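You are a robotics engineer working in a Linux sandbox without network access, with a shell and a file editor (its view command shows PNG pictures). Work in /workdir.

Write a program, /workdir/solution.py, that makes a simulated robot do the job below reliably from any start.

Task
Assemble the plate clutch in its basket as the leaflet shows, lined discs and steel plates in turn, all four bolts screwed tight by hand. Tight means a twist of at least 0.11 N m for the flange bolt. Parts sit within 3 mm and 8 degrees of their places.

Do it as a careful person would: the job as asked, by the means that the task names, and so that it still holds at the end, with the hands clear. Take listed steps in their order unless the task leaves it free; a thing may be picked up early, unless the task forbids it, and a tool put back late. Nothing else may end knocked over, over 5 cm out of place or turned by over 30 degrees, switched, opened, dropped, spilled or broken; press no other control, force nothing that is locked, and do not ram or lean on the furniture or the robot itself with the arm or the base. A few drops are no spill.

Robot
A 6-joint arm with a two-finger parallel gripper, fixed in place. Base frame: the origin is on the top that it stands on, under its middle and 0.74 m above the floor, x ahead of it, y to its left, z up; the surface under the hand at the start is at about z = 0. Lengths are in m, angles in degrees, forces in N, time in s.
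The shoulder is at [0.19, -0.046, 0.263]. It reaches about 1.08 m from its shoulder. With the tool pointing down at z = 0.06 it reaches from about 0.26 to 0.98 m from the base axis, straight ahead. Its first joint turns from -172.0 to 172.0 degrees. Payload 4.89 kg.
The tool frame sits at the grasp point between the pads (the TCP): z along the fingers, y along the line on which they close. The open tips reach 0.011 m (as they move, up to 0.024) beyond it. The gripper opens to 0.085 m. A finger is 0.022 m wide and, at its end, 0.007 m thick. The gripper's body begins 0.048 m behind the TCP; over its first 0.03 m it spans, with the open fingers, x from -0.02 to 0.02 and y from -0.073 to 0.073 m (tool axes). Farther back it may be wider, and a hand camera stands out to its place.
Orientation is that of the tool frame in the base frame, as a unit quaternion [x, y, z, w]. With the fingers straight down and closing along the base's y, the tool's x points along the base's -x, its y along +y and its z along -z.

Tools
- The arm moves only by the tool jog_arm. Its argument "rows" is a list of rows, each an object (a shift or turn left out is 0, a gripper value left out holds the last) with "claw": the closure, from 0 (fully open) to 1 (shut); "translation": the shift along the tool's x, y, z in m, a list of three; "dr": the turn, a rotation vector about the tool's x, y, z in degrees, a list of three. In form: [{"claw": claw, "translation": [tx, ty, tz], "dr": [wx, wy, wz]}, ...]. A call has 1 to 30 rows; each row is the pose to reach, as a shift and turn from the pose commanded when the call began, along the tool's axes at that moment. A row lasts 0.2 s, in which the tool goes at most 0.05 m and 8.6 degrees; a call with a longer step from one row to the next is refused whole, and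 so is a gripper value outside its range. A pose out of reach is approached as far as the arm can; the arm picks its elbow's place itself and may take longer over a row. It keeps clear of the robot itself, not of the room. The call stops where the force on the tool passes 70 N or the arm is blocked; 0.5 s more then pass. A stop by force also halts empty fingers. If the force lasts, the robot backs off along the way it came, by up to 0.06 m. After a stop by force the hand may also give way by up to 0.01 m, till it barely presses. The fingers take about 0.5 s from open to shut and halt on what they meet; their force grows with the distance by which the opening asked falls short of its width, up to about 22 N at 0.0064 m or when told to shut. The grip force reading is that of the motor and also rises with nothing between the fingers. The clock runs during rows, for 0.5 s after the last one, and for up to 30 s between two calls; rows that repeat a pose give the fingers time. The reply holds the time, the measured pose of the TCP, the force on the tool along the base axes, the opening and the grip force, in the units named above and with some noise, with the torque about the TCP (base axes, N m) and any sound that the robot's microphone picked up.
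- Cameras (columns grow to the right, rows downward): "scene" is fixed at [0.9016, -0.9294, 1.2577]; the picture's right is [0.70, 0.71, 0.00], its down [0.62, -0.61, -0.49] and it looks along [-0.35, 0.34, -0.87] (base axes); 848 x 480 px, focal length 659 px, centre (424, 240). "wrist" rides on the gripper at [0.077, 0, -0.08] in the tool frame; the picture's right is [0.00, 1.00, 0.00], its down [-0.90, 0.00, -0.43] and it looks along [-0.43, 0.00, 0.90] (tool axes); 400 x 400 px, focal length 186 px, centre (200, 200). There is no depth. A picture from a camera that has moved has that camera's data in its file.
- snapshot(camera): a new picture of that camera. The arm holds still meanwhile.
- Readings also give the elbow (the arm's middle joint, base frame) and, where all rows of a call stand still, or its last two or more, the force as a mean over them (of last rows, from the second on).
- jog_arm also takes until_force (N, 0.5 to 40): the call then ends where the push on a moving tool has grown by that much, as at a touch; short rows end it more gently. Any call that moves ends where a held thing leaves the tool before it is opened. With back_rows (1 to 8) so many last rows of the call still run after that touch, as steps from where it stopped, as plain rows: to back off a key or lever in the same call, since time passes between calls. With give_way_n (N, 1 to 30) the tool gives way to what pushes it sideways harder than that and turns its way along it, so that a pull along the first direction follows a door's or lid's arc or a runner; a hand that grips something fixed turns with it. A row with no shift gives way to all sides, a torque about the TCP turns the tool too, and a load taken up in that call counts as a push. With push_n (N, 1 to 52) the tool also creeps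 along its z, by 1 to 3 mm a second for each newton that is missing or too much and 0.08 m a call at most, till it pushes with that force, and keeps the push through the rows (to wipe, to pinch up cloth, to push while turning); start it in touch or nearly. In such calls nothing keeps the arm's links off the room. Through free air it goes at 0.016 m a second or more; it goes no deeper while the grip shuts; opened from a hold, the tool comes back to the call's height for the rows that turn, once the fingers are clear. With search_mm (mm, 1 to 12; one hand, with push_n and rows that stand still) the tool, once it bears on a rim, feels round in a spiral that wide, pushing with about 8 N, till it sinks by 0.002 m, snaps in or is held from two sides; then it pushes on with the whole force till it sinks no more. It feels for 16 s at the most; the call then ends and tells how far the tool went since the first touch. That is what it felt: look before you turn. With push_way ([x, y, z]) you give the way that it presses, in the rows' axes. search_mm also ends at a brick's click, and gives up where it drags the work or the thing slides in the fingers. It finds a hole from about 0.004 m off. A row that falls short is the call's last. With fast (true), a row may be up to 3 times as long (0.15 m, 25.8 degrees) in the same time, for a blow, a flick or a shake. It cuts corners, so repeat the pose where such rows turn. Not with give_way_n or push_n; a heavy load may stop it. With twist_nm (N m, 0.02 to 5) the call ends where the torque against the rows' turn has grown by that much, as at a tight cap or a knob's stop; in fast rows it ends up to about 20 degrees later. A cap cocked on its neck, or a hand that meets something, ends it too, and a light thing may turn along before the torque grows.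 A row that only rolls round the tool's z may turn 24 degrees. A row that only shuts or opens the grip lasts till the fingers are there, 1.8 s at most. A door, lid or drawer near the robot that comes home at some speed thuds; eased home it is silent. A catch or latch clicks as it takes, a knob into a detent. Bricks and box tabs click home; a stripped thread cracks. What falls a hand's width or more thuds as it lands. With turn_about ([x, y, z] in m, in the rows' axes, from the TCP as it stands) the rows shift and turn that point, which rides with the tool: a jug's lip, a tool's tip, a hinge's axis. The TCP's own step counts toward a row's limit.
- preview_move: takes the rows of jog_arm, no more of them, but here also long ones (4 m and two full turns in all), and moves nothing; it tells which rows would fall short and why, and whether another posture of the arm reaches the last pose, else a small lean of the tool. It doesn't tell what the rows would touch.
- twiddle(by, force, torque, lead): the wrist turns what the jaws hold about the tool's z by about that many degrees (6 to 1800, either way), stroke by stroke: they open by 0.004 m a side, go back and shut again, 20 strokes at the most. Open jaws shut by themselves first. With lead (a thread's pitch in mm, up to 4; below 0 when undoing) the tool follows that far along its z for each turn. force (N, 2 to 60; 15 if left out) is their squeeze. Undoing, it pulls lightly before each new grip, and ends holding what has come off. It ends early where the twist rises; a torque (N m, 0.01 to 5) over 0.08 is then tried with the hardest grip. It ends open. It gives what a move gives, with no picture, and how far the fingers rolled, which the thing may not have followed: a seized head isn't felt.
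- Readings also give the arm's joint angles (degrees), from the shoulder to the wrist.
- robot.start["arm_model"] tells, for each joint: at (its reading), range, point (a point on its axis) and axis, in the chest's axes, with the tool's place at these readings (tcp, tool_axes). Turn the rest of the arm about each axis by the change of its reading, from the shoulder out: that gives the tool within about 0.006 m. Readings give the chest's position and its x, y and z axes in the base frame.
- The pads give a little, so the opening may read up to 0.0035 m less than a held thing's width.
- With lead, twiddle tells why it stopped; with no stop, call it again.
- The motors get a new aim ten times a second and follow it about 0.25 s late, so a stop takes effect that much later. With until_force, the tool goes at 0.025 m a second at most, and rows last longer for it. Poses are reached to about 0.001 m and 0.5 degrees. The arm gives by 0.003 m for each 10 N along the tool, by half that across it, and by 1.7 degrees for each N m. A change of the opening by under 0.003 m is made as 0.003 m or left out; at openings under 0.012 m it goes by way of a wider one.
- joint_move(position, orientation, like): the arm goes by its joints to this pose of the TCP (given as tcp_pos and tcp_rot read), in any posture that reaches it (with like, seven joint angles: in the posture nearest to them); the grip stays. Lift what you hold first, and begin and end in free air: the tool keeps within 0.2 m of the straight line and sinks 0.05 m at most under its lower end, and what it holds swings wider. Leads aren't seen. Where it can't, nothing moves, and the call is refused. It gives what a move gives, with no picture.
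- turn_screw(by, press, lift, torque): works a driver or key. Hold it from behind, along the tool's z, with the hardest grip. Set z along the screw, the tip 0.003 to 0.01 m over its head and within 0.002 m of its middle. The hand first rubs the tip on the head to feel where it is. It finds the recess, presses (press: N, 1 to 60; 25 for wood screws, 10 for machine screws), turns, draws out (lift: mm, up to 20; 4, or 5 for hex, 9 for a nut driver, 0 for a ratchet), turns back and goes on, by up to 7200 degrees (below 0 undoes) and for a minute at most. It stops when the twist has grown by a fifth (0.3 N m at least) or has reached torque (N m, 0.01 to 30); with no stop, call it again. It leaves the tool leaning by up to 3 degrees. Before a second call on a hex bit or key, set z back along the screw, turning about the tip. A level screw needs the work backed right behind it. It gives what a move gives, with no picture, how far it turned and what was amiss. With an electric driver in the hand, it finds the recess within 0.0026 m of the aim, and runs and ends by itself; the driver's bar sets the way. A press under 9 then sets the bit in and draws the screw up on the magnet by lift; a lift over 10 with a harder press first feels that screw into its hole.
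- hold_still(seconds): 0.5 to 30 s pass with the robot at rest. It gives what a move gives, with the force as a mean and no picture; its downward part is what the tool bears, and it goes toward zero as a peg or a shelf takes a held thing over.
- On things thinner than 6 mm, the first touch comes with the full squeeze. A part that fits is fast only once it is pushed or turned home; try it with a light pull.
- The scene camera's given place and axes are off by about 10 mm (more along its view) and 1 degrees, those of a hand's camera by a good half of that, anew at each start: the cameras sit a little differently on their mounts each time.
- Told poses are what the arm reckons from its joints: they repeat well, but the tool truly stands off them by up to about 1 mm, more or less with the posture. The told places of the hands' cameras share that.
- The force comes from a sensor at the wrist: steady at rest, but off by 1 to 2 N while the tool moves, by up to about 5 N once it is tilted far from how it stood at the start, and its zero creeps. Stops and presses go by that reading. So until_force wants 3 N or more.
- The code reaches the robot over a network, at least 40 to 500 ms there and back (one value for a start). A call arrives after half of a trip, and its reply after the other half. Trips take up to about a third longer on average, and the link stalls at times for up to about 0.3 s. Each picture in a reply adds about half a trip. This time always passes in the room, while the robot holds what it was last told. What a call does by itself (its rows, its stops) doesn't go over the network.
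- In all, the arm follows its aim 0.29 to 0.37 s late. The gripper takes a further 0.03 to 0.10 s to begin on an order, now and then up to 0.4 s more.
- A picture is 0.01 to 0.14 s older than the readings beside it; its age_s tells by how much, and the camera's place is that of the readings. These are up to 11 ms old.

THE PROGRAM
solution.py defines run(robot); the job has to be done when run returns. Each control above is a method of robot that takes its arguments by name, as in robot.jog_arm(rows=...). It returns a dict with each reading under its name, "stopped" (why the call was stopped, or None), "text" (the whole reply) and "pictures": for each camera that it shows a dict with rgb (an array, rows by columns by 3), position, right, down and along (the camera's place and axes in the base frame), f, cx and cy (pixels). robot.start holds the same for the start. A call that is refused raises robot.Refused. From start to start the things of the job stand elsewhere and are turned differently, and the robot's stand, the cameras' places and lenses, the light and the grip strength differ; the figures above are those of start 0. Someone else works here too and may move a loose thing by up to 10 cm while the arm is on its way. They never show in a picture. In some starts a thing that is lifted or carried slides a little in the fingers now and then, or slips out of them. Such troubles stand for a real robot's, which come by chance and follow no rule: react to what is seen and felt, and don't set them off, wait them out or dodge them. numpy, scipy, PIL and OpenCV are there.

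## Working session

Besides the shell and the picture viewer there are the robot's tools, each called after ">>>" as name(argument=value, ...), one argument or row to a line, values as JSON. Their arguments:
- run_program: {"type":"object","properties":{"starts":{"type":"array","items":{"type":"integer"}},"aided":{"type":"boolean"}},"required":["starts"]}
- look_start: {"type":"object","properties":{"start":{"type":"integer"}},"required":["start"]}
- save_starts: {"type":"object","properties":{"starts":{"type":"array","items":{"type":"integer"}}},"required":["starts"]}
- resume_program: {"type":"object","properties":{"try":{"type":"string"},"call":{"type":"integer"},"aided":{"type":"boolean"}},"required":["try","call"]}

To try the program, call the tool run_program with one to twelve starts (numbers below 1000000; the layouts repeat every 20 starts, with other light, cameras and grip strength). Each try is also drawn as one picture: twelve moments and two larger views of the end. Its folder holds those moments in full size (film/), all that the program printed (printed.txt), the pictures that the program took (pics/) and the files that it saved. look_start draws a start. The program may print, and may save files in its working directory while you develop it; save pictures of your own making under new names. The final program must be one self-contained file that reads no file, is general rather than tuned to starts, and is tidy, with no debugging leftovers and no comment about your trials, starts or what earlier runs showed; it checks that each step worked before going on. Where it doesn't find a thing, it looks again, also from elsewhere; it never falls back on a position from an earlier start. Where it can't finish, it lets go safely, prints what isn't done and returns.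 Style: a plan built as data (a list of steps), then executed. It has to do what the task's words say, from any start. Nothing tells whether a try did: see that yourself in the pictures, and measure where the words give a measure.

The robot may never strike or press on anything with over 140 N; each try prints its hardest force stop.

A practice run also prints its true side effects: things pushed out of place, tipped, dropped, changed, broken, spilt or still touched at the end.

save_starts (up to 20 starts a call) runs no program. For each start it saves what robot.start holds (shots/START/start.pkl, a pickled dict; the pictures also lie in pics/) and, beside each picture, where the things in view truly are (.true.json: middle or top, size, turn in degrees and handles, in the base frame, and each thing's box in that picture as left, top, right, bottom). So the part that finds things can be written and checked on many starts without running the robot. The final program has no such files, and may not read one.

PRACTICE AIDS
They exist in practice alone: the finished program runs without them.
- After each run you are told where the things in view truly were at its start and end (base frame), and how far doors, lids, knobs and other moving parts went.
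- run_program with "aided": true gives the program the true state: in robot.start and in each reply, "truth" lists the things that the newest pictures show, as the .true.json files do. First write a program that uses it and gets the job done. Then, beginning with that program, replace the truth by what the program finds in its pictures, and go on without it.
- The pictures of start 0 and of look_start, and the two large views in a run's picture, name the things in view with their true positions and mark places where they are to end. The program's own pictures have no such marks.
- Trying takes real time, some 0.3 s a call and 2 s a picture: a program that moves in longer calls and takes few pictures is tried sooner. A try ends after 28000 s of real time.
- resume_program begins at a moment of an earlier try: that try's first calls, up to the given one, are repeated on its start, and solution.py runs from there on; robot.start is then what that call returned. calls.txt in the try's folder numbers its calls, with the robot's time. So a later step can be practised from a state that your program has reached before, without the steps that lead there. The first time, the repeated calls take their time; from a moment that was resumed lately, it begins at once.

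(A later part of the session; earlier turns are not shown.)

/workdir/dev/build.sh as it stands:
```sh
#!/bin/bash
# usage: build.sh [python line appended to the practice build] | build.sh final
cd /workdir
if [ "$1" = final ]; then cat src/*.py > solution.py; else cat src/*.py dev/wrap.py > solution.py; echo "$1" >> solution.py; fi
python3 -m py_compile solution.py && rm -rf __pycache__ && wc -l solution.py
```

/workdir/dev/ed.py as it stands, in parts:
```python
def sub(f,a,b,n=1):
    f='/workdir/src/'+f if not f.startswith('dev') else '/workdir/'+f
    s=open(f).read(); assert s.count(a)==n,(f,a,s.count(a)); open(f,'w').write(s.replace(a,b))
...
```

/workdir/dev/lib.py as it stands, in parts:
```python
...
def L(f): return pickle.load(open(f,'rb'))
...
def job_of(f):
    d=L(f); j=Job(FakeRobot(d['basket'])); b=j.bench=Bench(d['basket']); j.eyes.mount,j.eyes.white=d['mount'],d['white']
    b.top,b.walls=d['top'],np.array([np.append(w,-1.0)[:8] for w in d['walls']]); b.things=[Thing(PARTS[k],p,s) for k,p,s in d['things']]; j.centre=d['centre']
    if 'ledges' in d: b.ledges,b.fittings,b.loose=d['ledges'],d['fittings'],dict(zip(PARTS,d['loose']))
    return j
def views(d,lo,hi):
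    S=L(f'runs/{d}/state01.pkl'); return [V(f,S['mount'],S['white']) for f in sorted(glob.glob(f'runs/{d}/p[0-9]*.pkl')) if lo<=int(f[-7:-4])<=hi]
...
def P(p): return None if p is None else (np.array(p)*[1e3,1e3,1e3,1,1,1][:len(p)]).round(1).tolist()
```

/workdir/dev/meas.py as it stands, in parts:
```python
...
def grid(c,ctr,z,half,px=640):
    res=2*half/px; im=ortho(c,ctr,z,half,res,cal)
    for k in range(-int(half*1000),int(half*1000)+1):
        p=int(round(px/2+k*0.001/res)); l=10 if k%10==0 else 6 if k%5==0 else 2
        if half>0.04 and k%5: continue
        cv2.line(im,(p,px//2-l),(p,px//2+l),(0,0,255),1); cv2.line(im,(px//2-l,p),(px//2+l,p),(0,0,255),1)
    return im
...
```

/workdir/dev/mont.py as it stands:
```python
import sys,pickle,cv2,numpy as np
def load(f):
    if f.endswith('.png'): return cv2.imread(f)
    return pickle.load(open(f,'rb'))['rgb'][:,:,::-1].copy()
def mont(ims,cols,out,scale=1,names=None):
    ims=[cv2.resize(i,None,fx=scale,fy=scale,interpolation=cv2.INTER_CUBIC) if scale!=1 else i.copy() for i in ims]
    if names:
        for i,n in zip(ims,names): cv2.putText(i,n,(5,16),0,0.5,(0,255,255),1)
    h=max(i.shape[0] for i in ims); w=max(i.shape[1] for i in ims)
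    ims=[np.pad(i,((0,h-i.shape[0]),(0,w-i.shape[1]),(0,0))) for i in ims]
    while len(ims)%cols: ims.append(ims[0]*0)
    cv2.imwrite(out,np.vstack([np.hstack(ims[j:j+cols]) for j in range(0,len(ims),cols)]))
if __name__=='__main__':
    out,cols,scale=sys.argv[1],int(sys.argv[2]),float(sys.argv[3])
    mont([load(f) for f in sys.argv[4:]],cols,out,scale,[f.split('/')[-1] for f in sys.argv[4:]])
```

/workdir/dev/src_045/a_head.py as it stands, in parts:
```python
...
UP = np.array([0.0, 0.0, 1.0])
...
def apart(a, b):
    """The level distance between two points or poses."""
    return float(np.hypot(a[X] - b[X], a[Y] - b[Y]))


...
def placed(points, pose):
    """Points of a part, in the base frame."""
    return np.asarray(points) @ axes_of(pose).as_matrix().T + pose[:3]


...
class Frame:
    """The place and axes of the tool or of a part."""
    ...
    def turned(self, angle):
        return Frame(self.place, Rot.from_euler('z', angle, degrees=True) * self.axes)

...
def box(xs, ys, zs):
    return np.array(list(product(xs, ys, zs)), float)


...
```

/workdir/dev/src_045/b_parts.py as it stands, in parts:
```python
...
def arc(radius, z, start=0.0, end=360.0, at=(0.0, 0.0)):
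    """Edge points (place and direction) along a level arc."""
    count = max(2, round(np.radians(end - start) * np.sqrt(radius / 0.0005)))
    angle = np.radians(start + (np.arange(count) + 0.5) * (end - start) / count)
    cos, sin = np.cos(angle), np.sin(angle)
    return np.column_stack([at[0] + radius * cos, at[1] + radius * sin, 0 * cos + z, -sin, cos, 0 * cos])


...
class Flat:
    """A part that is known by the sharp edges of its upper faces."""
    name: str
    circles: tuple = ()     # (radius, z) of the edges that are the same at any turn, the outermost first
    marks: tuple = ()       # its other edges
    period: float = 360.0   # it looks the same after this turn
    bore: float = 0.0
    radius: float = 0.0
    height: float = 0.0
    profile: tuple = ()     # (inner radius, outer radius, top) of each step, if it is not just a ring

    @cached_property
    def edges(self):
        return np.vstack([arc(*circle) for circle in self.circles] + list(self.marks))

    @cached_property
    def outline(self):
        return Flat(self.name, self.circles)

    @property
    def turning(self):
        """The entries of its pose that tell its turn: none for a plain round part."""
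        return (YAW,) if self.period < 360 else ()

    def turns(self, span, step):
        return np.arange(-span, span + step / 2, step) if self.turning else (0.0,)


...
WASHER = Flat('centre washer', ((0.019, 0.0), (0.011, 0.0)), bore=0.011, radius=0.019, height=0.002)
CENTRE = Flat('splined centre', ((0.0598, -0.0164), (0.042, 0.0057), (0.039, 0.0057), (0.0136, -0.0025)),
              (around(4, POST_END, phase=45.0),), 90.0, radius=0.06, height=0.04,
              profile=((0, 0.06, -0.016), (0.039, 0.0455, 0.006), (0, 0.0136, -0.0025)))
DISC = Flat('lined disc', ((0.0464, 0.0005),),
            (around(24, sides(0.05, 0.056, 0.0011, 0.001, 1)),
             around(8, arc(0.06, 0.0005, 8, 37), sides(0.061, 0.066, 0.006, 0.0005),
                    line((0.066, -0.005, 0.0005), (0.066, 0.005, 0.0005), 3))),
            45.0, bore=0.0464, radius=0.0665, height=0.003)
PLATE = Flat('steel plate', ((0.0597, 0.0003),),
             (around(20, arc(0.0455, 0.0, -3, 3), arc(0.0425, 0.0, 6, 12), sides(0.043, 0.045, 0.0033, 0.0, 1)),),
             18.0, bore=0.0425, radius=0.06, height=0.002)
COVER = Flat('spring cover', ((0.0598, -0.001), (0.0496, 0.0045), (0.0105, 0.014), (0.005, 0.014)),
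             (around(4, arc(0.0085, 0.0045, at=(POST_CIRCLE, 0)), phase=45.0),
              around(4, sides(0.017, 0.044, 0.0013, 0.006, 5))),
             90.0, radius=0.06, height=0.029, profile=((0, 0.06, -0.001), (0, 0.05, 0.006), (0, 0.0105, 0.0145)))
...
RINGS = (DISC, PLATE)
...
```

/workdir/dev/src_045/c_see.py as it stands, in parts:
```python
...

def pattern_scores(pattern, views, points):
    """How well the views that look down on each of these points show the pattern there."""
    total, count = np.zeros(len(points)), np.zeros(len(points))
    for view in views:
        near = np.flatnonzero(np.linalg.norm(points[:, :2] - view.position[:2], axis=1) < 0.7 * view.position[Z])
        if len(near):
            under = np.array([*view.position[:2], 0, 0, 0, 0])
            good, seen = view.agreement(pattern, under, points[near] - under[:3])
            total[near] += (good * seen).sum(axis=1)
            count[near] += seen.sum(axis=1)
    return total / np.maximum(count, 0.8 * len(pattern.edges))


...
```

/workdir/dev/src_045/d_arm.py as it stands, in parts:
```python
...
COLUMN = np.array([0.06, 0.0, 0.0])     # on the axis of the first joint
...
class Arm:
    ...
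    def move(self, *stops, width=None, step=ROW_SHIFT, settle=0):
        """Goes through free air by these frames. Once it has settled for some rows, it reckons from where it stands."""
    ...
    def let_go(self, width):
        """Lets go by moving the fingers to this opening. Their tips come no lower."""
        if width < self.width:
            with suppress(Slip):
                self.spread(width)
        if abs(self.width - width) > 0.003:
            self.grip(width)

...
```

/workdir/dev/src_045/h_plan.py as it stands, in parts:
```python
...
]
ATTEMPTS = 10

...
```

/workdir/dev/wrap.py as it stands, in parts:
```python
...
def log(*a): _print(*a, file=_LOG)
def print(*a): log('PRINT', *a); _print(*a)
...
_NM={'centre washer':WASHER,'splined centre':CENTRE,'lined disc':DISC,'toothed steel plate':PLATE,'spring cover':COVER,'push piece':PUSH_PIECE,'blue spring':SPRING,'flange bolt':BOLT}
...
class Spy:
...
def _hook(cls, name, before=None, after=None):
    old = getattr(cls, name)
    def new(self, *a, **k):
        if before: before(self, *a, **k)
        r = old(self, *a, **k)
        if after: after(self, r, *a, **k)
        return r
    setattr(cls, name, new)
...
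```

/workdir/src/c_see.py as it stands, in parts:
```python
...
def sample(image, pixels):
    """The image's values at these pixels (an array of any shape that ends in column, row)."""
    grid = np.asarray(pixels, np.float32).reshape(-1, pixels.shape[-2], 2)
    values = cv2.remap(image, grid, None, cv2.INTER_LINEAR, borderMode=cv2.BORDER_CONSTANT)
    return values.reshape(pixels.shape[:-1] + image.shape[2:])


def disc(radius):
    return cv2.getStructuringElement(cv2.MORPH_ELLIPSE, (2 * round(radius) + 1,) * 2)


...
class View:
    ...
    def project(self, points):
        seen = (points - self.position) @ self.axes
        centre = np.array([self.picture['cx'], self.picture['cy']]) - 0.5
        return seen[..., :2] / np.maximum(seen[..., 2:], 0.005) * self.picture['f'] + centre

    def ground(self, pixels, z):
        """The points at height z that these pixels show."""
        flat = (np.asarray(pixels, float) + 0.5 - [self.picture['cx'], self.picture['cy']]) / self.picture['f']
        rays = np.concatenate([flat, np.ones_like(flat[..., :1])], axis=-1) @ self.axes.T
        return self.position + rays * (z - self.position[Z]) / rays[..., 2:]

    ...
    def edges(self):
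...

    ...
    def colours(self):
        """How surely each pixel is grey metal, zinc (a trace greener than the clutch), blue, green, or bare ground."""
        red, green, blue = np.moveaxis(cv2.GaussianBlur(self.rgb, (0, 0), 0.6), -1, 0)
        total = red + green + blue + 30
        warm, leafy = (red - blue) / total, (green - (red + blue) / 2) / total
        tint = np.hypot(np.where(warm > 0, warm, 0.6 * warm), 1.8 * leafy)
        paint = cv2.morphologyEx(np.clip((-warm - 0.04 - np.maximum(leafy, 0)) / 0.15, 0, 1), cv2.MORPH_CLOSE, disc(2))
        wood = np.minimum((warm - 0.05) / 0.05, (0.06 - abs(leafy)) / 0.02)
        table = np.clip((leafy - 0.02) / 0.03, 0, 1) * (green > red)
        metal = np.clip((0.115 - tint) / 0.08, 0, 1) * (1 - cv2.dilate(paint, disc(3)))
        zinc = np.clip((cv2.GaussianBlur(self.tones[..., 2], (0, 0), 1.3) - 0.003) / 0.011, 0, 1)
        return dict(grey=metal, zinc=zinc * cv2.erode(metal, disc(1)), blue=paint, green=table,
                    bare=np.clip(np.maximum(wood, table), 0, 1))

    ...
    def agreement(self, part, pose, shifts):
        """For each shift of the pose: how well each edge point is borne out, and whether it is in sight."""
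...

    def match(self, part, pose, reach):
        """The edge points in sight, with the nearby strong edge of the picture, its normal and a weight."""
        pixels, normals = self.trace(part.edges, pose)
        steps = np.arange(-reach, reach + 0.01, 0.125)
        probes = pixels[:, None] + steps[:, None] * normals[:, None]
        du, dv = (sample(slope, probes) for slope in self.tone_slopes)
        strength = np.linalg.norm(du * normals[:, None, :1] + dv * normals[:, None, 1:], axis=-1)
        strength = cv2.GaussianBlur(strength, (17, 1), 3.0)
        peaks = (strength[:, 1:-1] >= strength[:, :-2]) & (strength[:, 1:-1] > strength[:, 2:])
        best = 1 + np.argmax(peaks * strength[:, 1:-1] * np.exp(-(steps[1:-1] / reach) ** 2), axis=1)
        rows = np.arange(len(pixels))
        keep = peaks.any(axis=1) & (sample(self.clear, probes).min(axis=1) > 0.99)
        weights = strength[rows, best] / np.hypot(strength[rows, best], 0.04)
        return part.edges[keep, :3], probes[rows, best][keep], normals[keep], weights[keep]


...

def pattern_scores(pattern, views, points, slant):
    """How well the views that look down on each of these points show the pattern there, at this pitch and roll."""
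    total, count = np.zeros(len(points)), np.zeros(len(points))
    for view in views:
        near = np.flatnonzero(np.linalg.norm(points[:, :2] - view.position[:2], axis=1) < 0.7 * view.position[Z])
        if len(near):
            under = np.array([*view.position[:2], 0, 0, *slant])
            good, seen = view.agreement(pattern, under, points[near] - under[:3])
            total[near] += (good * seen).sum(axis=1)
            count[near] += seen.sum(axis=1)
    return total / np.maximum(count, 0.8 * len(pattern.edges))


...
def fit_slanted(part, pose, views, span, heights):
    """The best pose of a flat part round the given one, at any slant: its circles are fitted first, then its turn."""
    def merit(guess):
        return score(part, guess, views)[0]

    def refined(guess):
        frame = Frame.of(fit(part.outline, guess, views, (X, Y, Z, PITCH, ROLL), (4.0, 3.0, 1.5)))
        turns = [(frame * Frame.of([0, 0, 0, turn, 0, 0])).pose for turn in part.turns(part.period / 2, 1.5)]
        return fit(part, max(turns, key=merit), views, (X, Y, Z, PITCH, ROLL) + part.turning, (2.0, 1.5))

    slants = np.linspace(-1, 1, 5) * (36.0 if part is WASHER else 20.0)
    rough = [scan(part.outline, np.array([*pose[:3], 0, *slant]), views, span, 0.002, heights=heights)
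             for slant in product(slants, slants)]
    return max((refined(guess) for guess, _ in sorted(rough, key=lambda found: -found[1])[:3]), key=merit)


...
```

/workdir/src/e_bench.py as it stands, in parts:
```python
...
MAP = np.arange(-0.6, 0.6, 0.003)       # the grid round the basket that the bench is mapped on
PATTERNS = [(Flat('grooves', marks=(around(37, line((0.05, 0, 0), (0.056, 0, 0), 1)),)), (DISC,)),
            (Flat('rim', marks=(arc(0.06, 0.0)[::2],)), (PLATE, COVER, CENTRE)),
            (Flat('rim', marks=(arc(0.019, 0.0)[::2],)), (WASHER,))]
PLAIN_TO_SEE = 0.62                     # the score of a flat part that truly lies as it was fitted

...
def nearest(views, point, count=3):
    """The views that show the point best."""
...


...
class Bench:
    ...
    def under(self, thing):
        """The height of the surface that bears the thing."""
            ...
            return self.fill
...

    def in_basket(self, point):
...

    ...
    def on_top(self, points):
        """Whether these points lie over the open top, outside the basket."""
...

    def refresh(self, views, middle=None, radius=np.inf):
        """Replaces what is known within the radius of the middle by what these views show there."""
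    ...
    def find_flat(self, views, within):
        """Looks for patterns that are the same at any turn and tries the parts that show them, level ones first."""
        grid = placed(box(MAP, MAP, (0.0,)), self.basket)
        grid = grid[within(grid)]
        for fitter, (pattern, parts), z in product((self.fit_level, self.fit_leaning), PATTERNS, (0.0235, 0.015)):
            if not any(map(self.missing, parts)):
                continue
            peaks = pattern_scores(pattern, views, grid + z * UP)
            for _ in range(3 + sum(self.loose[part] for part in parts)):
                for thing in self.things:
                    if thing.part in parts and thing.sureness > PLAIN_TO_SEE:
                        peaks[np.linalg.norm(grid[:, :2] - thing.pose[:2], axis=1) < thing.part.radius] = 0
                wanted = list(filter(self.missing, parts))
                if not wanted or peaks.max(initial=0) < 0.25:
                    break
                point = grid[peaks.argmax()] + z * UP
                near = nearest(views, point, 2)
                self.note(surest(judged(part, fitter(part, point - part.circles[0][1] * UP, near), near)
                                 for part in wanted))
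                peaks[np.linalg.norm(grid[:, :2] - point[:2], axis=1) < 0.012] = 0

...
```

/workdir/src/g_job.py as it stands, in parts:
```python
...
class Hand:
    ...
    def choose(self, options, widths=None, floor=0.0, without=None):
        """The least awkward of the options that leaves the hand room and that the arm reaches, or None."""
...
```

```bash
cd /workdir && cat > dev/t23.py <<'E'
exec(open('/workdir/dev/lib.py').read())
for d in sorted(glob.glob('runs/031_*')+glob.glob('runs/04[57]_*')):
    if not os.path.exists(d+'/state02.pkl'): continue
    j=job_of(d+'/state02.pkl'); vs=views(d[5:],13,29); out={k:[] for k in ('lin','wood','hold')}
    def feat(v,pts):
        r,g,b=sample(cv2.GaussianBlur(v.rgb,(0,0),0.6),v.project(pts)).T; t=r+g+b+30
        return np.column_stack([(r-b)/t,(g-(r+b)/2)/t,t/3])
    for t in j.bench.things:
        if t.part is DISC:
            v=nearest(vs,t.pose,1)[0]
            out['lin'].append(feat(v,placed(arc(0.053,0)[:,:3],t.pose))); out['wood'].append(feat(v,placed(arc(0.025,-0.013)[:,:3],t.pose)))
    v=nearest(vs,j.bench.basket,1)[0]; out['hold'].append(feat(v,placed(np.array([[.068,.068,.022],[.068,-.068,.022],[-.068,.068,.022]]),j.bench.basket)))
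    print(d[5:],*[k+' w%5.2f l%s b%3.0f |'%(np.median(np.vstack(o)[:,0]),np.percentile(np.vstack(o)[:,1],[10,50,90]).round(3),np.median(np.vstack(o)[:,2])) for k,o in out.items()])
E
python dev/t23.py
```

```text
031_start124 lin w 0.12 l[-0.027 -0.021 -0.01 ] b104 | wood w 0.16 l[0.008 0.01  0.012] b151 | hold w 0.10 l[-0.081 -0.044 -0.015] b118 |
031_start125 lin w 0.12 l[-0.026 -0.02  -0.009] b 92 | wood w 0.16 l[0.004 0.008 0.012] b138 | hold w 0.24 l[-0.102 -0.101 -0.027] b111 |
031_start127 lin w 0.11 l[-0.024 -0.016 -0.007] b 66 | wood w 0.15 l[0.004 0.008 0.012] b 92 | hold w 0.24 l[-0.111 -0.094 -0.027] b104 |
031_start129 lin w 0.12 l[-0.027 -0.023 -0.01 ] b 88 | wood w 0.16 l[0.005 0.009 0.011] b131 | hold w 0.01 l[-0.065 -0.008 -0.003] b112 |
031_start131 lin w 0.13 l[-0.026 -0.019 -0.007] b 66 | wood w 0.16 l[0.004 0.007 0.011] b 97 | hold w 0.20 l[-0.105 -0.083 -0.08 ] b 76 |
031_start133 lin w 0.12 l[-0.024 -0.02  -0.008] b 95 | wood w 0.16 l[0.006 0.008 0.012] b139 | hold w 0.24 l[-0.1   -0.097 -0.018] b113 |
031_start136 lin w 0.12 l[-0.027 -0.022 -0.01 ] b 80 | wood w 0.16 l[0.005 0.008 0.011] b127 | hold w 0.01 l[-0.069  0.001  0.001] b103 |
031_start137 lin w 0.13 l[-0.024 -0.018 -0.005] b 67 | wood w 0.15 l[0.006 0.01  0.015] b 96 | hold w 0.03 l[-0.063  0.     0.004] b 80 |
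045_start200 lin w 0.10 l[-0.026 -0.021 -0.01 ] b 65 | wood w 0.15 l[0.003 0.005 0.007] b 92 | hold w 0.05 l[-0.063 -0.017 -0.017] b 94 |
045_start201 lin w 0.13 l[-0.023 -0.02  -0.006] b 84 | wood w 0.16 l[0.006 0.008 0.012] b121 | hold w 0.04 l[-0.058 -0.     0.001] b104 |
045_start202 lin w 0.15 l[-0.025 -0.02  -0.009] b101 | wood w 0.17 l[0.008 0.012 0.015] b150 | hold w 0.26 l[-0.1   -0.097 -0.094] b 71 |
045_start206 lin w 0.11 l[-0.023 -0.019 -0.008] b 87 | wood w 0.16 l[0.006 0.008 0.012] b127 | hold w 0.03 l[-0.07  -0.015 -0.01 ] b100 |
045_start208 lin w 0.12 l[-0.027 -0.02  -0.009] b 84 | wood w 0.16 l[0.004 0.007 0.011] b123 | hold w 0.02 l[-0.074 -0.007 -0.003] b105 |
047_start210 lin w 0.13 l[-0.025 -0.021 -0.008] b 74 | wood w 0.16 l[0.006 0.008 0.01 ] b 90 | hold w 0.22 l[-0.098 -0.088 -0.018] b 79 |
047_start212 lin w 0.13 l[-0.024 -0.019 -0.007] b 67 | wood w 0.16 l[0.006 0.008 0.01 ] b100 | hold w 0.05 l[-0.061 -0.023 -0.009] b100 |
047_start214 lin w 0.12 l[-0.025 -0.018 -0.007] b 66 | wood w 0.16 l[0.007 0.009 0.012] b 95 | hold w 0.01 l[-0.068 -0.001  0.002] b 95 |
047_start215 lin w 0.11 l[-0.025 -0.02  -0.008] b107 | wood w 0.15 l[0.005 0.009 0.014] b138 | hold w 0.21 l[-0.088 -0.081 -0.053] b127 |
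047_start218 lin w 0.13 l[-0.025 -0.018 -0.007] b 94 | wood w 0.16 l[0.005 0.009 0.014] b137 | hold w 0.00 l[-0.062  0.     0.002] b112 |
047_start219 lin w 0.12 l[-0.026 -0.019 -0.008] b 88 | wood w 0.16 l[0.004 0.008 0.011] b124 | hold w 0.25 l[-0.123 -0.103 -0.027] b118 |
```

```bash
cd /workdir && python - <<'E'
exec(open('dev/ed.py').read())
sub('c_see.py','''def pattern_scores(pattern, views, points, slant):
    """How well the views that look down on each of these points show the pattern there, at this pitch and roll."""''','''def pattern_scores(pattern, views, points):
    """How well the views that look down on each of these points show the pattern there."""''')
sub('c_see.py',"under = np.array([*view.position[:2], 0, 0, *slant])","under = np.array([*view.position[:2], 0, 0, 0, 0])")
sub('c_see.py',"good, seen = view.agreement(pattern, under, points[near] - under[:3])","good, seen = (view.contrast if pattern.colour else view.agreement)(pattern, under, points[near] - under[:3])")
sub('c_see.py','''    def match(self, part, pose, reach):''','''    def contrast(self, pattern, pose, shifts):
        """Like `agreement`, but coarse: whether the pattern's colour is seen inside its rim and not outside it."""
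        inner, outer = (self.project(placed(scale * pattern.edges[:, :3], pose) + shifts[:, None])
                        for scale in (0.86, 1.15))
        colour = self.colours[pattern.colour]
        return sample(colour, inner) - sample(colour, outer), sample(self.clear, outer) > 0.99

    def match(self, part, pose, reach):''')
sub('c_see.py','''        """How surely each pixel is grey metal, zinc (a trace greener than the clutch), blue, green, or bare ground."""''','''        """How surely each pixel is of each colour. Zinc is a trace greener than the clutch's grey metal."""''')
sub('c_see.py','''        return dict(grey=metal, zinc=zinc * cv2.erode(metal, disc(1)), blue=paint, green=table,
''','''        lining = np.clip((0.001 - leafy) / 0.012, 0, 1) * (leafy > -0.05) * (warm > 0.06)
        return dict(grey=metal, zinc=zinc * cv2.erode(metal, disc(1)), blue=paint, green=table, lining=lining,
''')
sub('b_parts.py','''if it is not just a ring

''','''if it is not just a ring
    colour: str = None      # of a pattern that is known by this rather than by sharp edges

''')
E
cat > dev/t24.py <<'E'
exec(open('/workdir/dev/lib.py').read())
NM={'centre washer':WASHER,'splined centre':CENTRE,'lined disc':DISC,'toothed steel plate':PLATE,'spring cover':COVER}
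def pats(part):
    e=[p for p,ps in PATTERNS if part in ps and not p.colour][0]
    return e,Flat('face',marks=(arc(0.019 if part is WASHER else 0.06,0.0)[::2],),colour='lining' if part is DISC else 'grey')
def surveys(d):
    cur=None
    for l in open(d+'/log.txt'):
        if l.startswith('# survey 2'): cur=[]
        elif l.endswith('SNAP\n') and cur is not None: cur.append(int(l.split()[0]))
        elif l.startswith('# things') and cur: yield cur; cur=None
seen=set()
for d in sorted(glob.glob('runs/03[1-9]_*')+glob.glob('runs/04[0-4]_*'))+['runs/047_start218']:
    if not os.path.exists(d+'/log.txt') or not os.path.exists(d+'/state02.pkl'): continue
    for ns in surveys(d):
        tr=[t for n in ns for t in L(f'{d}/p{n:03d}.pkl').get('truth') or [] if t['name'] in NM]
        if '218' in d and ns[0]==156: tr=[dict(name='lined disc',centre=[.339,-.54,.03],tilt=15)]
        try: b=job_of(d+'/state02.pkl').bench
        except Exception as e: break
        for t in tr:
            key=(d,t['name'],*np.round(t['centre'][:2],2))
            odd=4<t['tilt']<176 or (t['name']=='centre washer' and t['centre'][2]<0.019)
            if not odd or b.in_basket(t['centre']) or key in seen: continue
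            seen.add(key); vs=views(d[5:],ns[0],ns[-1]); grid=placed(box(MAP,MAP,(0.0,)),b.basket); grid=grid[b.on_top(grid)]
            dist=np.linalg.norm(grid[:,:2]-t['centre'][:2],axis=1); part=NM[t['name']]
            far=np.min([np.linalg.norm(grid[:,:2]-o['centre'][:2],axis=1) for o in tr if (NM[o['name']] is WASHER)==(part is WASHER)],axis=0)>part.radius
            out=''
            for pat in pats(part):
                pk=np.max([pattern_scores(pat,vs,grid+z*UP) for z in (0.0235,0.015)],axis=0); m=dist<0.02
                out+=' | %.2f at %.0f mm, rest %.2f'%(pk[m].max(),1000*dist[m][pk[m].argmax()],pk[far].max())
            print(d[5:],ns[0],t['name'],t['centre'],t['tilt'],out)
E
python dev/t24.py
```

```text
040_start147 87 centre washer [0.442, -0.504, 0.015] 6  | 0.78 at 1 mm, rest 0.43 | 0.62 at 1 mm, rest 0.36
040_start147 120 centre washer [0.446, -0.501, 0.015] 7  | 0.79 at 0 mm, rest 0.44 | 0.61 at 0 mm, rest 0.36
043_start145 107 centre washer [0.458, -0.427, 0.013] 0  | 0.84 at 0 mm, rest 0.52 | 0.83 at 0 mm, rest 0.32
043_start155 120 splined centre [0.454, -0.335, 0.067] 42  | 0.24 at 10 mm, rest 0.34 | 0.33 at 17 mm, rest 0.21
047_start218 156 lined disc [0.339, -0.54, 0.03] 15  | 0.24 at 4 mm, rest 0.46 | 0.53 at 2 mm, rest 0.78
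```

```bash
cd /workdir && python - <<'E'
exec(open('dev/ed.py').read())
sub('e_bench.py','''PLAIN_TO_SEE = 0.62 ''','''FACES = [(Flat('face', marks=(arc(radius, 0.0)[::2],), colour=colour), parts) for radius, colour, parts
         in ((0.06, 'lining', (DISC,)), (0.06, 'grey', (PLATE, COVER, CENTRE)), (0.019, 'grey', (WASHER,)))]
PLAIN_TO_SEE = 0.62 ''')
sub('e_bench.py','''        """Looks for patterns that are the same at any turn and tries the parts that show them, level ones first."""
''','''        """Tries the missing parts where there is a sign of them: level ones by their edges, leaning ones by colour."""
''')
sub('e_bench.py','''        for fitter, (pattern, parts), z in product((self.fit_level, self.fit_leaning), PATTERNS, (0.0235, 0.015)):
''','''        for fitter, (pattern, parts), z in (*product([self.fit_level], PATTERNS, (0.0235, 0.015)),
                                            *product([self.fit_leaning], FACES, (0.015, 0.035))):
''')
sub('c_see.py',"slants = np.linspace(-1, 1, 5) * (36.0 if part is WASHER else 20.0)","slants = np.arange(-36, 37, 18) if part is WASHER else np.arange(-30, 31, 10)")
E
cat > dev/t22.py <<'E'
exec(open('/workdir/dev/lib.py').read())
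import time
j=job_of('runs/047_start218/state07.pkl'); b=j.bench
vs=views('047_start218',155,170); t=time.time()
b.refresh(vs); print(time.time()-t)
for t in b.things: print(t.part.name,P(t.pose),round(t.sureness,2))
th=min((t for t in b.things if t.part is DISC),key=lambda t:t.sureness)
for g in (fitting_grasps,shifting_grasps):
    o=j.choose(g(th,b.under(th)),floor=b.under(th),without=th); print(g.__name__,b.under(th),o and (P(o.frame.place),o.frame.side,o.frame.tilt))
E
python dev/t22.py
```

```text
8.636869668960571
lined disc [504.5, -719.2, 25.5, -0.3, 0.0, 0.0] 0.83
steel plate [336.1, -9.1, 25.0, -0.5, 0.0, 0.0] 0.74
spring cover [506.2, -10.2, 26.5, -0.2, 0.0, 0.0] 0.81
lined disc [337.0, -538.7, 29.5, 22.5, 1.5, 15.4] 0.76
spring [374.7, -474.6, 27.0, 0.0, 0.0, 0.0] 0.64
spring [326.6, -473.3, 27.0, 0.0, 0.0, 0.0] 0.57
spring [278.7, -472.5, 27.0, 0.0, 0.0, 0.0] 0.7
spring [471.6, -333.7, 27.0, 0.0, 0.0, 0.0] 0.74
flange bolt [393.7, -254.1, 26.0, 0.0, 0.0, 0.0] 0.8
flange bolt [345.8, -253.8, 26.0, 0.0, 0.0, 0.0] 0.79
push piece [514.5, -281.6, 29.5, 0.0, 0.0, 0.0] 0.59
flange bolt [441.6, -254.8, 26.0, 0.0, 0.0, 0.0] 0.81
flange bolt [299.2, -226.0, 22.3, 242.2, 106.3, 0.0] 0.63
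fitting_grasps 0.011999999999999999 None
shifting_grasps 0.011999999999999999 ([328.4, -588.6, 36.9], -7.544786704010946, 0.0)
```

```bash
cd /workdir && sed -i 's/^ATTEMPTS = 10/ATTEMPTS = 15/' src/h_plan.py && cat > dev/inj3.py <<'E'
import os as _os, re as _re
_START = int(_re.search(r'start(\d+)', _os.getcwd()).group(1)); _rng = np.random.default_rng(_START)
UNTIL, ATTEMPTS = 10, 7
class _Drop(Slip): pass
_done = set()
def _before(s, *a):
    part = s.held.part; key = (part, s.bench.loose[part])
    if part not in RINGS or key in _done: return
    _done.add(key)
    if _rng.random() > 0.65: return
    arm = s.arm; goal = np.array([*s.bench.basket[:2], arm.aim.place[Z]]); far = apart(goal, arm.aim.place)
    left = _rng.uniform(0.02, 0.2); place = goal + (arm.aim.place - goal) * left / far
    if apart(place, COLUMN) < 0.28: return
    arm.move(Frame(place, arm.aim.axes).turned(_rng.uniform(-10, 10)))
    log('# DROP', part.name, 'left %.0f' % (left * 1000))
    arm.let_go(s.held.hold.after); raise _Drop('dropped on purpose')
_hook(Hand, 'insert', _before)
def _where(s, r, *a): log('# truth', [(t['name'][:7], t['centre'], t['tilt']) for t in Spy.truth or [] if _NM.get(t['name']) in RINGS and (t['tilt'] > 1 or abs(t['centre'][2] - 0.0255) > 0.001) and (t['tilt'] > 1 or not s.bench.in_basket(t['centre']) or t['centre'][2] > 0.069)])
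_hook(Hand, 'locate', after=_where)
_nos = [0]
def _rec(s, r, t=None):
    _nos[0] = _nos[0] + 1 if str(t).startswith('no ') else 0
    if _nos[0] > 1: _nos[0] = 0; raise RuntimeError('giving up')
_hook(Hand, 'recover', after=_rec)
E
dev/build.sh "$(cat dev/inj3.py)"
```

```text
2126 solution.py
```

>>> run_program(
  starts=[100,101,102,106,108,110],
  aided=true,
)

```text
start 100: the program ran to its end; ended at 548 s after 300 calls; force stops 0; side effects: none; picture: runs/050_start100/film.png
truly, at the start (base frame, m): centre washer middle [0.547, -0.33, 0.021], turned 90.0 degrees; splined centre middle [0.517, -0.435, 0.032], turned 90.0 degrees; lined disc middle [0.337, -0.576, 0.026], turned 90.0 degrees; toothed steel plate middle [0.337, -0.154, 0.025], turned 90.0 degrees; lined disc middle [0.337, -0.72, 0.026], turned 90.0 degrees; toothed steel plate middle [0.337, -0.01, 0.025], turned 90.0 degrees; lined disc middle [0.507, -0.576, 0.026], turned 90.0 degrees; toothed steel plate middle [0.507, -0.154, 0.025], turned 90.0 degrees; lined disc middle [0.507, -0.72, 0.026], turned 90.0 degrees; push piece middle [0.591, -0.274, 0.03], turned -41.0 degrees; spring cover middle [0.507, -0.01, 0.027], turned 90.0 degrees; blue spring middle [0.424, -0.475, 0.027], turned 90.0 degrees; blue spring middle [0.376, -0.475, 0.027], turned 90.0 degrees; blue spring middle [0.328, -0.475, 0.027], turned 90.0 degrees; blue spring middle [0.262, -0.474, 0.027], turned -6.0 degrees; flange bolt middle [0.466, -0.286, 0.022], turned -96.0 degrees
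truly, at the end (base frame, m): splined centre middle [0.347, -0.365, 0.068], turned 88.0 degrees; lined disc middle [0.347, -0.365, 0.054], turned 90.0 degrees; toothed steel plate middle [0.348, -0.286, 0.065], turned 71.0 degrees; lined disc middle [0.337, -0.72, 0.026], turned 90.0 degrees; toothed steel plate middle [0.337, -0.01, 0.025], turned 90.0 degrees; lined disc middle [0.507, -0.576, 0.026], turned 90.0 degrees; toothed steel plate middle [0.346, -0.352, 0.087], turned 143.0 degrees; lined disc middle [0.507, -0.72, 0.026], turned 90.0 degrees; push piece middle [0.591, -0.274, 0.03], turned -41.0 degrees; spring cover middle [0.507, -0.01, 0.027], turned 90.0 degrees; blue spring middle [0.424, -0.475, 0.027], turned 90.0 degrees; blue spring middle [0.376, -0.475, 0.027], turned 90.0 degrees; blue spring middle [0.328, -0.475, 0.027], turned 90.0 degrees; blue spring middle [0.262, -0.474, 0.027], turned -6.0 degrees; flange bolt middle [0.461, -0.287, 0.022], turned -153.0 degrees; flange bolt middle [0.396, -0.255, 0.026], turned 90.0 degrees
steel plate 1: dropped on purpose
steel plate 1: the fingers do not hold the steel plate
steel plate 1: the hand cannot get at the steel plate
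steel plate 1: the hand cannot get at the steel plate
steel plate 1: the hand cannot get at the steel plate
LEFT ['steel plate 1'] time 547.7

start 101: the program ran to its end; ended at 497 s after 362 calls; force stops 0; side effects: none; picture: runs/050_start101/film.png
truly, at the start (base frame, m): centre washer middle [0.497, -0.38, 0.021], turned 90.0 degrees; splined centre middle [0.467, -0.485, 0.032], turned 90.0 degrees; lined disc middle [0.287, -0.626, 0.026], turned 90.0 degrees; toothed steel plate middle [0.287, -0.204, 0.025], turned 90.0 degrees; lined disc middle [0.287, -0.77, 0.026], turned 90.0 degrees; toothed steel plate middle [0.287, -0.06, 0.025], turned 90.0 degrees; lined disc middle [0.457, -0.626, 0.026], turned 90.0 degrees; toothed steel plate middle [0.457, -0.204, 0.025], turned 90.0 degrees; lined disc middle [0.457, -0.77, 0.026], turned 90.0 degrees; push piece middle [0.445, -0.341, 0.03], turned 142.0 degrees; spring cover middle [0.457, -0.06, 0.027], turned 90.0 degrees; blue spring middle [0.374, -0.525, 0.027], turned 90.0 degrees; blue spring middle [0.316, -0.534, 0.027], turned -163.0 degrees; blue spring middle [0.278, -0.525, 0.027], turned 90.0 degrees; blue spring middle [0.238, -0.537, 0.027], turned 143.0 degrees; flange bolt middle [0.399, -0.343, 0.022], turned -62.0 degrees
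truly, at the end (base frame, m): splined centre middle [0.297, -0.415, 0.068], turned 90.0 degrees; lined disc middle [0.297, -0.414, 0.063], turned 135.0 degrees; toothed steel plate middle [0.297, -0.415, 0.065], turned 18.0 degrees; lined disc middle [0.308, -0.439, 0.085], turned 98.0 degrees; push piece middle [0.445, -0.341, 0.03], turned 142.0 degrees; spring cover middle [0.457, -0.06, 0.027], turned 90.0 degrees; blue spring middle [0.373, -0.525, 0.027], turned 91.0 degrees; blue spring middle [0.316, -0.534, 0.027], turned -163.0 degrees; blue spring middle [0.278, -0.525, 0.027], turned 90.0 degrees; blue spring middle [0.238, -0.537, 0.027], turned 143.0 degrees; flange bolt middle [0.399, -0.343, 0.022], turned -62.0 degrees; flange bolt middle [0.346, -0.305, 0.026], turned 90.0 degrees; flange bolt middle [0.298, -0.305, 0.026], turned 89.0 degrees; flange bolt middle [0.211, -0.293, 0.022], turned -165.0 degrees; basket on its holder middle [0.297, -0.415, 0.046], turned 90.0 degrees; plate clutch leaflet middle [0.049, -0.483, 0.133], turned 93.0 degrees
steel plate 1: dropped on purpose
lined disc 2: dropped on purpose
steel plate 2: dropped on purpose
lined disc 4: dropped on purpose
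lined disc 4: the hand cannot get at the lined disc
lined disc 4: the hand cannot get at the lined disc
lined disc 4: the hand cannot get at the lined disc
lined disc 4: the hand cannot get at the lined disc
lined disc 4: the hand cannot get at the lined disc
lined disc 4: the hand cannot get at the lined disc
LEFT ['lined disc 4'] time 497.2

start 102: the program ran to its end; ended at 1094 s after 643 calls; force stops 0; side effects: none; picture: runs/050_start102/film.png
truly, at the start (base frame, m): centre washer middle [0.497, -0.38, 0.021], turned 90.0 degrees; splined centre middle [0.467, -0.485, 0.032], turned 90.0 degrees; lined disc middle [0.287, -0.626, 0.026], turned 90.0 degrees; toothed steel plate middle [0.287, -0.204, 0.025], turned 90.0 degrees; lined disc middle [0.287, -0.77, 0.026], turned 90.0 degrees; toothed steel plate middle [0.287, -0.06, 0.025], turned 90.0 degrees; lined disc middle [0.457, -0.626, 0.026], turned 90.0 degrees; toothed steel plate middle [0.457, -0.204, 0.025], turned 90.0 degrees; lined disc middle [0.457, -0.77, 0.026], turned 90.0 degrees; push piece middle [0.448, -0.365, 0.03], turned 19.0 degrees; spring cover middle [0.457, -0.06, 0.027], turned 90.0 degrees; blue spring middle [0.374, -0.525, 0.027], turned 90.0 degrees; blue spring middle [0.326, -0.525, 0.027], turned 90.0 degrees; blue spring middle [0.278, -0.525, 0.027], turned 90.0 degrees; blue spring middle [0.23, -0.525, 0.027], turned 90.0 degrees; flange bolt middle [0.439, -0.307, 0.022], turned -168.0 degrees
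truly, at the end (base frame, m): splined centre middle [0.297, -0.415, 0.068], turned 89.0 degrees; lined disc middle [0.295, -0.551, 0.034], turned 95.0 degrees; lined disc middle [0.297, -0.415, 0.058], turned 135.0 degrees; toothed steel plate middle [0.287, -0.06, 0.025], turned 90.0 degrees; toothed steel plate middle [0.297, -0.415, 0.06], turned 54.0 degrees; lined disc middle [0.352, -0.539, 0.03], turned 100.0 degrees; push piece middle [0.448, -0.365, 0.03], turned 19.0 degrees; spring cover middle [0.457, -0.06, 0.027], turned 90.0 degrees; blue spring middle [0.373, -0.524, 0.027], turned 89.0 degrees; blue spring middle [0.325, -0.526, 0.027], turned 92.0 degrees; blue spring middle [0.278, -0.525, 0.027], turned 90.0 degrees; blue spring middle [0.23, -0.525, 0.027], turned 90.0 degrees; flange bolt middle [0.439, -0.312, 0.022], turned -112.0 degrees; flange bolt middle [0.398, -0.373, 0.022], turned 117.0 degrees; flange bolt middle [0.298, -0.305, 0.026], turned 90.0 degrees; flange bolt middle [0.25, -0.305, 0.026], turned 90.0 degrees
lined disc 1: dropped on purpose
steel plate 1: dropped on purpose
steel plate 2: dropped on purpose
lined disc 3: dropped on purpose
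lined disc 3: the fingers met something on the way to the lined disc
lined disc 3: the fingers met something on the way to the lined disc
lined disc 3: the lined disc is not to be seen on the fingers
lined disc 3: the fingers met something on the way to the lined disc
lined disc 3: the fingers met something on the way to the lined disc
lined disc 3: the fingers met something on the way to the lined disc
LEFT ['lined disc 3'] time 1093.6

start 106: the program ran to its end; ended at 483 s after 298 calls; force stops 0; side effects: none; picture: runs/050_start106/film.png
truly, at the start (base frame, m): centre washer middle [0.497, -0.38, 0.021], turned 90.0 degrees; splined centre middle [0.467, -0.485, 0.032], turned 90.0 degrees; lined disc middle [0.287, -0.626, 0.026], turned 90.0 degrees; toothed steel plate middle [0.287, -0.204, 0.025], turned 90.0 degrees; lined disc middle [0.287, -0.77, 0.026], turned 90.0 degrees; toothed steel plate middle [0.287, -0.06, 0.025], turned 90.0 degrees; lined disc middle [0.457, -0.626, 0.026], turned 90.0 degrees; toothed steel plate middle [0.457, -0.204, 0.025], turned 90.0 degrees; lined disc middle [0.457, -0.77, 0.026], turned 90.0 degrees; push piece middle [0.44, -0.332, 0.03], turned 60.0 degrees; spring cover middle [0.521, 0.005, 0.027], turned 91.0 degrees; blue spring middle [0.374, -0.525, 0.027], turned 90.0 degrees; blue spring middle [0.322, -0.538, 0.027], turned -71.0 degrees; blue spring middle [0.278, -0.525, 0.027], turned 90.0 degrees; blue spring middle [0.23, -0.525, 0.027], turned 90.0 degrees; flange bolt middle [0.439, -0.395, 0.022], turned -118.0 degrees
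truly, at the end (base frame, m): splined centre middle [0.297, -0.415, 0.068], turned 90.0 degrees; lined disc middle [0.297, -0.415, 0.054], turned 45.0 degrees; toothed steel plate middle [0.296, -0.357, 0.059], turned 70.0 degrees; lined disc middle [0.287, -0.77, 0.026], turned 90.0 degrees; toothed steel plate middle [0.287, -0.06, 0.025], turned 90.0 degrees; lined disc middle [0.457, -0.626, 0.026], turned 90.0 degrees; toothed steel plate middle [0.459, -0.206, 0.025], turned -151.0 degrees; lined disc middle [0.457, -0.77, 0.026], turned 90.0 degrees; push piece middle [0.44, -0.332, 0.03], turned 60.0 degrees; spring cover middle [0.521, 0.005, 0.027], turned 91.0 degrees; blue spring middle [0.374, -0.525, 0.027], turned 90.0 degrees; blue spring middle [0.322, -0.538, 0.027], turned -71.0 degrees; blue spring middle [0.278, -0.525, 0.027], turned 90.0 degrees; blue spring middle [0.23, -0.525, 0.027], turned 90.0 degrees; flange bolt middle [0.442, -0.399, 0.022], turned -62.0 degrees; flange bolt middle [0.403, -0.376, 0.022], turned 9.0 degrees
steel plate 1: dropped on purpose
steel plate 1: the steel plate did not go in
steel plate 1: the steel plate did not go in
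steel plate 1: the steel plate did not go in
steel plate 1: the steel plate did not go in
steel plate 1: the steel plate did not go in
steel plate 1: the steel plate did not go in
LEFT ['steel plate 1'] time 483.2

start 108: the program ran to its end; ended at 306 s after 215 calls; force stops 0; side effects: none; picture: runs/050_start108/film.png
truly, at the start (base frame, m): centre washer middle [0.547, -0.38, 0.021], turned 90.0 degrees; splined centre middle [0.547, -0.478, 0.032], turned 180.0 degrees; lined disc middle [0.337, -0.626, 0.026], turned 90.0 degrees; toothed steel plate middle [0.337, -0.204, 0.025], turned 90.0 degrees; lined disc middle [0.337, -0.77, 0.026], turned 90.0 degrees; toothed steel plate middle [0.337, -0.06, 0.025], turned 90.0 degrees; lined disc middle [0.507, -0.626, 0.026], turned 90.0 degrees; toothed steel plate middle [0.507, -0.204, 0.025], turned 90.0 degrees; lined disc middle [0.507, -0.77, 0.026], turned 90.0 degrees; push piece middle [0.585, -0.331, 0.03], turned 62.0 degrees; spring cover middle [0.507, -0.06, 0.027], turned 90.0 degrees; blue spring middle [0.424, -0.525, 0.027], turned 90.0 degrees; blue spring middle [0.476, -0.35, 0.027], turned -51.0 degrees; blue spring middle [0.328, -0.525, 0.027], turned 90.0 degrees; blue spring middle [0.28, -0.525, 0.027], turned 90.0 degrees; flange bolt middle [0.458, -0.392, 0.022], turned 74.0 degrees
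truly, at the end (base frame, m): splined centre middle [0.347, -0.415, 0.068], turned 180.0 degrees; lined disc middle [0.348, -0.415, 0.054], turned 90.0 degrees; toothed steel plate middle [0.35, -0.352, 0.061], turned 70.0 degrees; lined disc middle [0.337, -0.77, 0.026], turned 90.0 degrees; toothed steel plate middle [0.337, -0.06, 0.025], turned 90.0 degrees; lined disc middle [0.507, -0.626, 0.026], turned 90.0 degrees; toothed steel plate middle [0.347, -0.408, 0.093], turned 92.0 degrees; lined disc middle [0.507, -0.77, 0.026], turned 90.0 degrees; push piece middle [0.585, -0.331, 0.03], turned 62.0 degrees; spring cover middle [0.507, -0.06, 0.027], turned 90.0 degrees; blue spring middle [0.424, -0.525, 0.027], turned 90.0 degrees; blue spring middle [0.476, -0.35, 0.027], turned -51.0 degrees; blue spring middle [0.328, -0.525, 0.027], turned 90.0 degrees; blue spring middle [0.28, -0.525, 0.027], turned 90.0 degrees; flange bolt middle [0.463, -0.391, 0.022], turned 18.0 degrees; flange bolt middle [0.396, -0.305, 0.026], turned 90.0 degrees
steel plate 1: dropped on purpose
steel plate 1: the hand cannot get at the steel plate
steel plate 1: the hand cannot get at the steel plate
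steel plate 1: the hand cannot get at the steel plate
steel plate 1: the hand cannot get at the steel plate
steel plate 1: the hand cannot get at the steel plate
steel plate 1: the steel plate did not go in
LEFT ['steel plate 1'] time 306.0

start 110: the program ran to its end; ended at 664 s after 413 calls; force stops 0; side effects: none; picture: runs/050_start110/film.png
truly, at the start (base frame, m): centre washer middle [0.497, -0.38, 0.021], turned 90.0 degrees; splined centre middle [0.467, -0.485, 0.032], turned 90.0 degrees; lined disc middle [0.287, -0.626, 0.026], turned 90.0 degrees; toothed steel plate middle [0.287, -0.204, 0.025], turned 90.0 degrees; lined disc middle [0.287, -0.77, 0.026], turned 90.0 degrees; toothed steel plate middle [0.287, -0.06, 0.025], turned 90.0 degrees; lined disc middle [0.457, -0.626, 0.026], turned 90.0 degrees; toothed steel plate middle [0.457, -0.204, 0.025], turned 90.0 degrees; lined disc middle [0.457, -0.77, 0.026], turned 90.0 degrees; push piece middle [0.443, -0.332, 0.03], turned -21.0 degrees; spring cover middle [0.457, -0.06, 0.027], turned 90.0 degrees; blue spring middle [0.427, -0.391, 0.027], turned 122.0 degrees; blue spring middle [0.566, -0.397, 0.008], turned -89.0 degrees; blue spring middle [0.297, -0.535, 0.027], turned -133.0 degrees; blue spring middle [0.355, -0.518, 0.027], turned 142.0 degrees; flange bolt middle [0.394, -0.305, 0.026], turned 90.0 degrees
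truly, at the end (base frame, m): splined centre middle [0.297, -0.415, 0.068], turned 180.0 degrees; toothed steel plate middle [0.316, -0.385, 0.083], turned 16.0 degrees; lined disc middle [0.41, -0.556, 0.02], turned 75.0 degrees; toothed steel plate middle [0.297, -0.415, 0.06], turned 90.0 degrees; lined disc middle [0.297, -0.415, 0.063], turned 0.0 degrees; push piece middle [0.443, -0.332, 0.03], turned -21.0 degrees; spring cover middle [0.457, -0.06, 0.027], turned 90.0 degrees; blue spring middle [0.427, -0.391, 0.027], turned 122.0 degrees; blue spring middle [0.566, -0.397, 0.008], turned -89.0 degrees; blue spring middle [0.297, -0.535, 0.027], turned -133.0 degrees; blue spring middle [0.354, -0.517, 0.027], turned 142.0 degrees; flange bolt middle [0.394, -0.305, 0.026], turned 90.0 degrees; flange bolt middle [0.346, -0.305, 0.026], turned 90.0 degrees; flange bolt middle [0.3, -0.274, 0.022], turned 152.0 degrees; flange bolt middle [0.213, -0.291, 0.022], turned 123.0 degrees; plate clutch board middle [0.372, -0.415, 0.014], turned 90.0 degrees
splined centre: the part slipped out of the fingers
steel plate 1: dropped on purpose
lined disc 2: dropped on purpose
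lined disc 3: dropped on purpose
steel plate 3: dropped on purpose
steel plate 3: no steel plate is to be seen
steel plate 3: no steel plate is to be seen
CRASH ution.py", line 2043, in new
    if after: after(self, r, *a, **k)
              ~~~~~^^^^^^^^^^^^^^^^^^
  File "solution.py", line 2125, in _rec
    if _nos[0] > 1: _nos[0] = 0; raise RuntimeError('giving up')
                                 ^^^^^^^^^^^^^^^^^^^^^^^^^^^^^^^
RuntimeError: giving up
```

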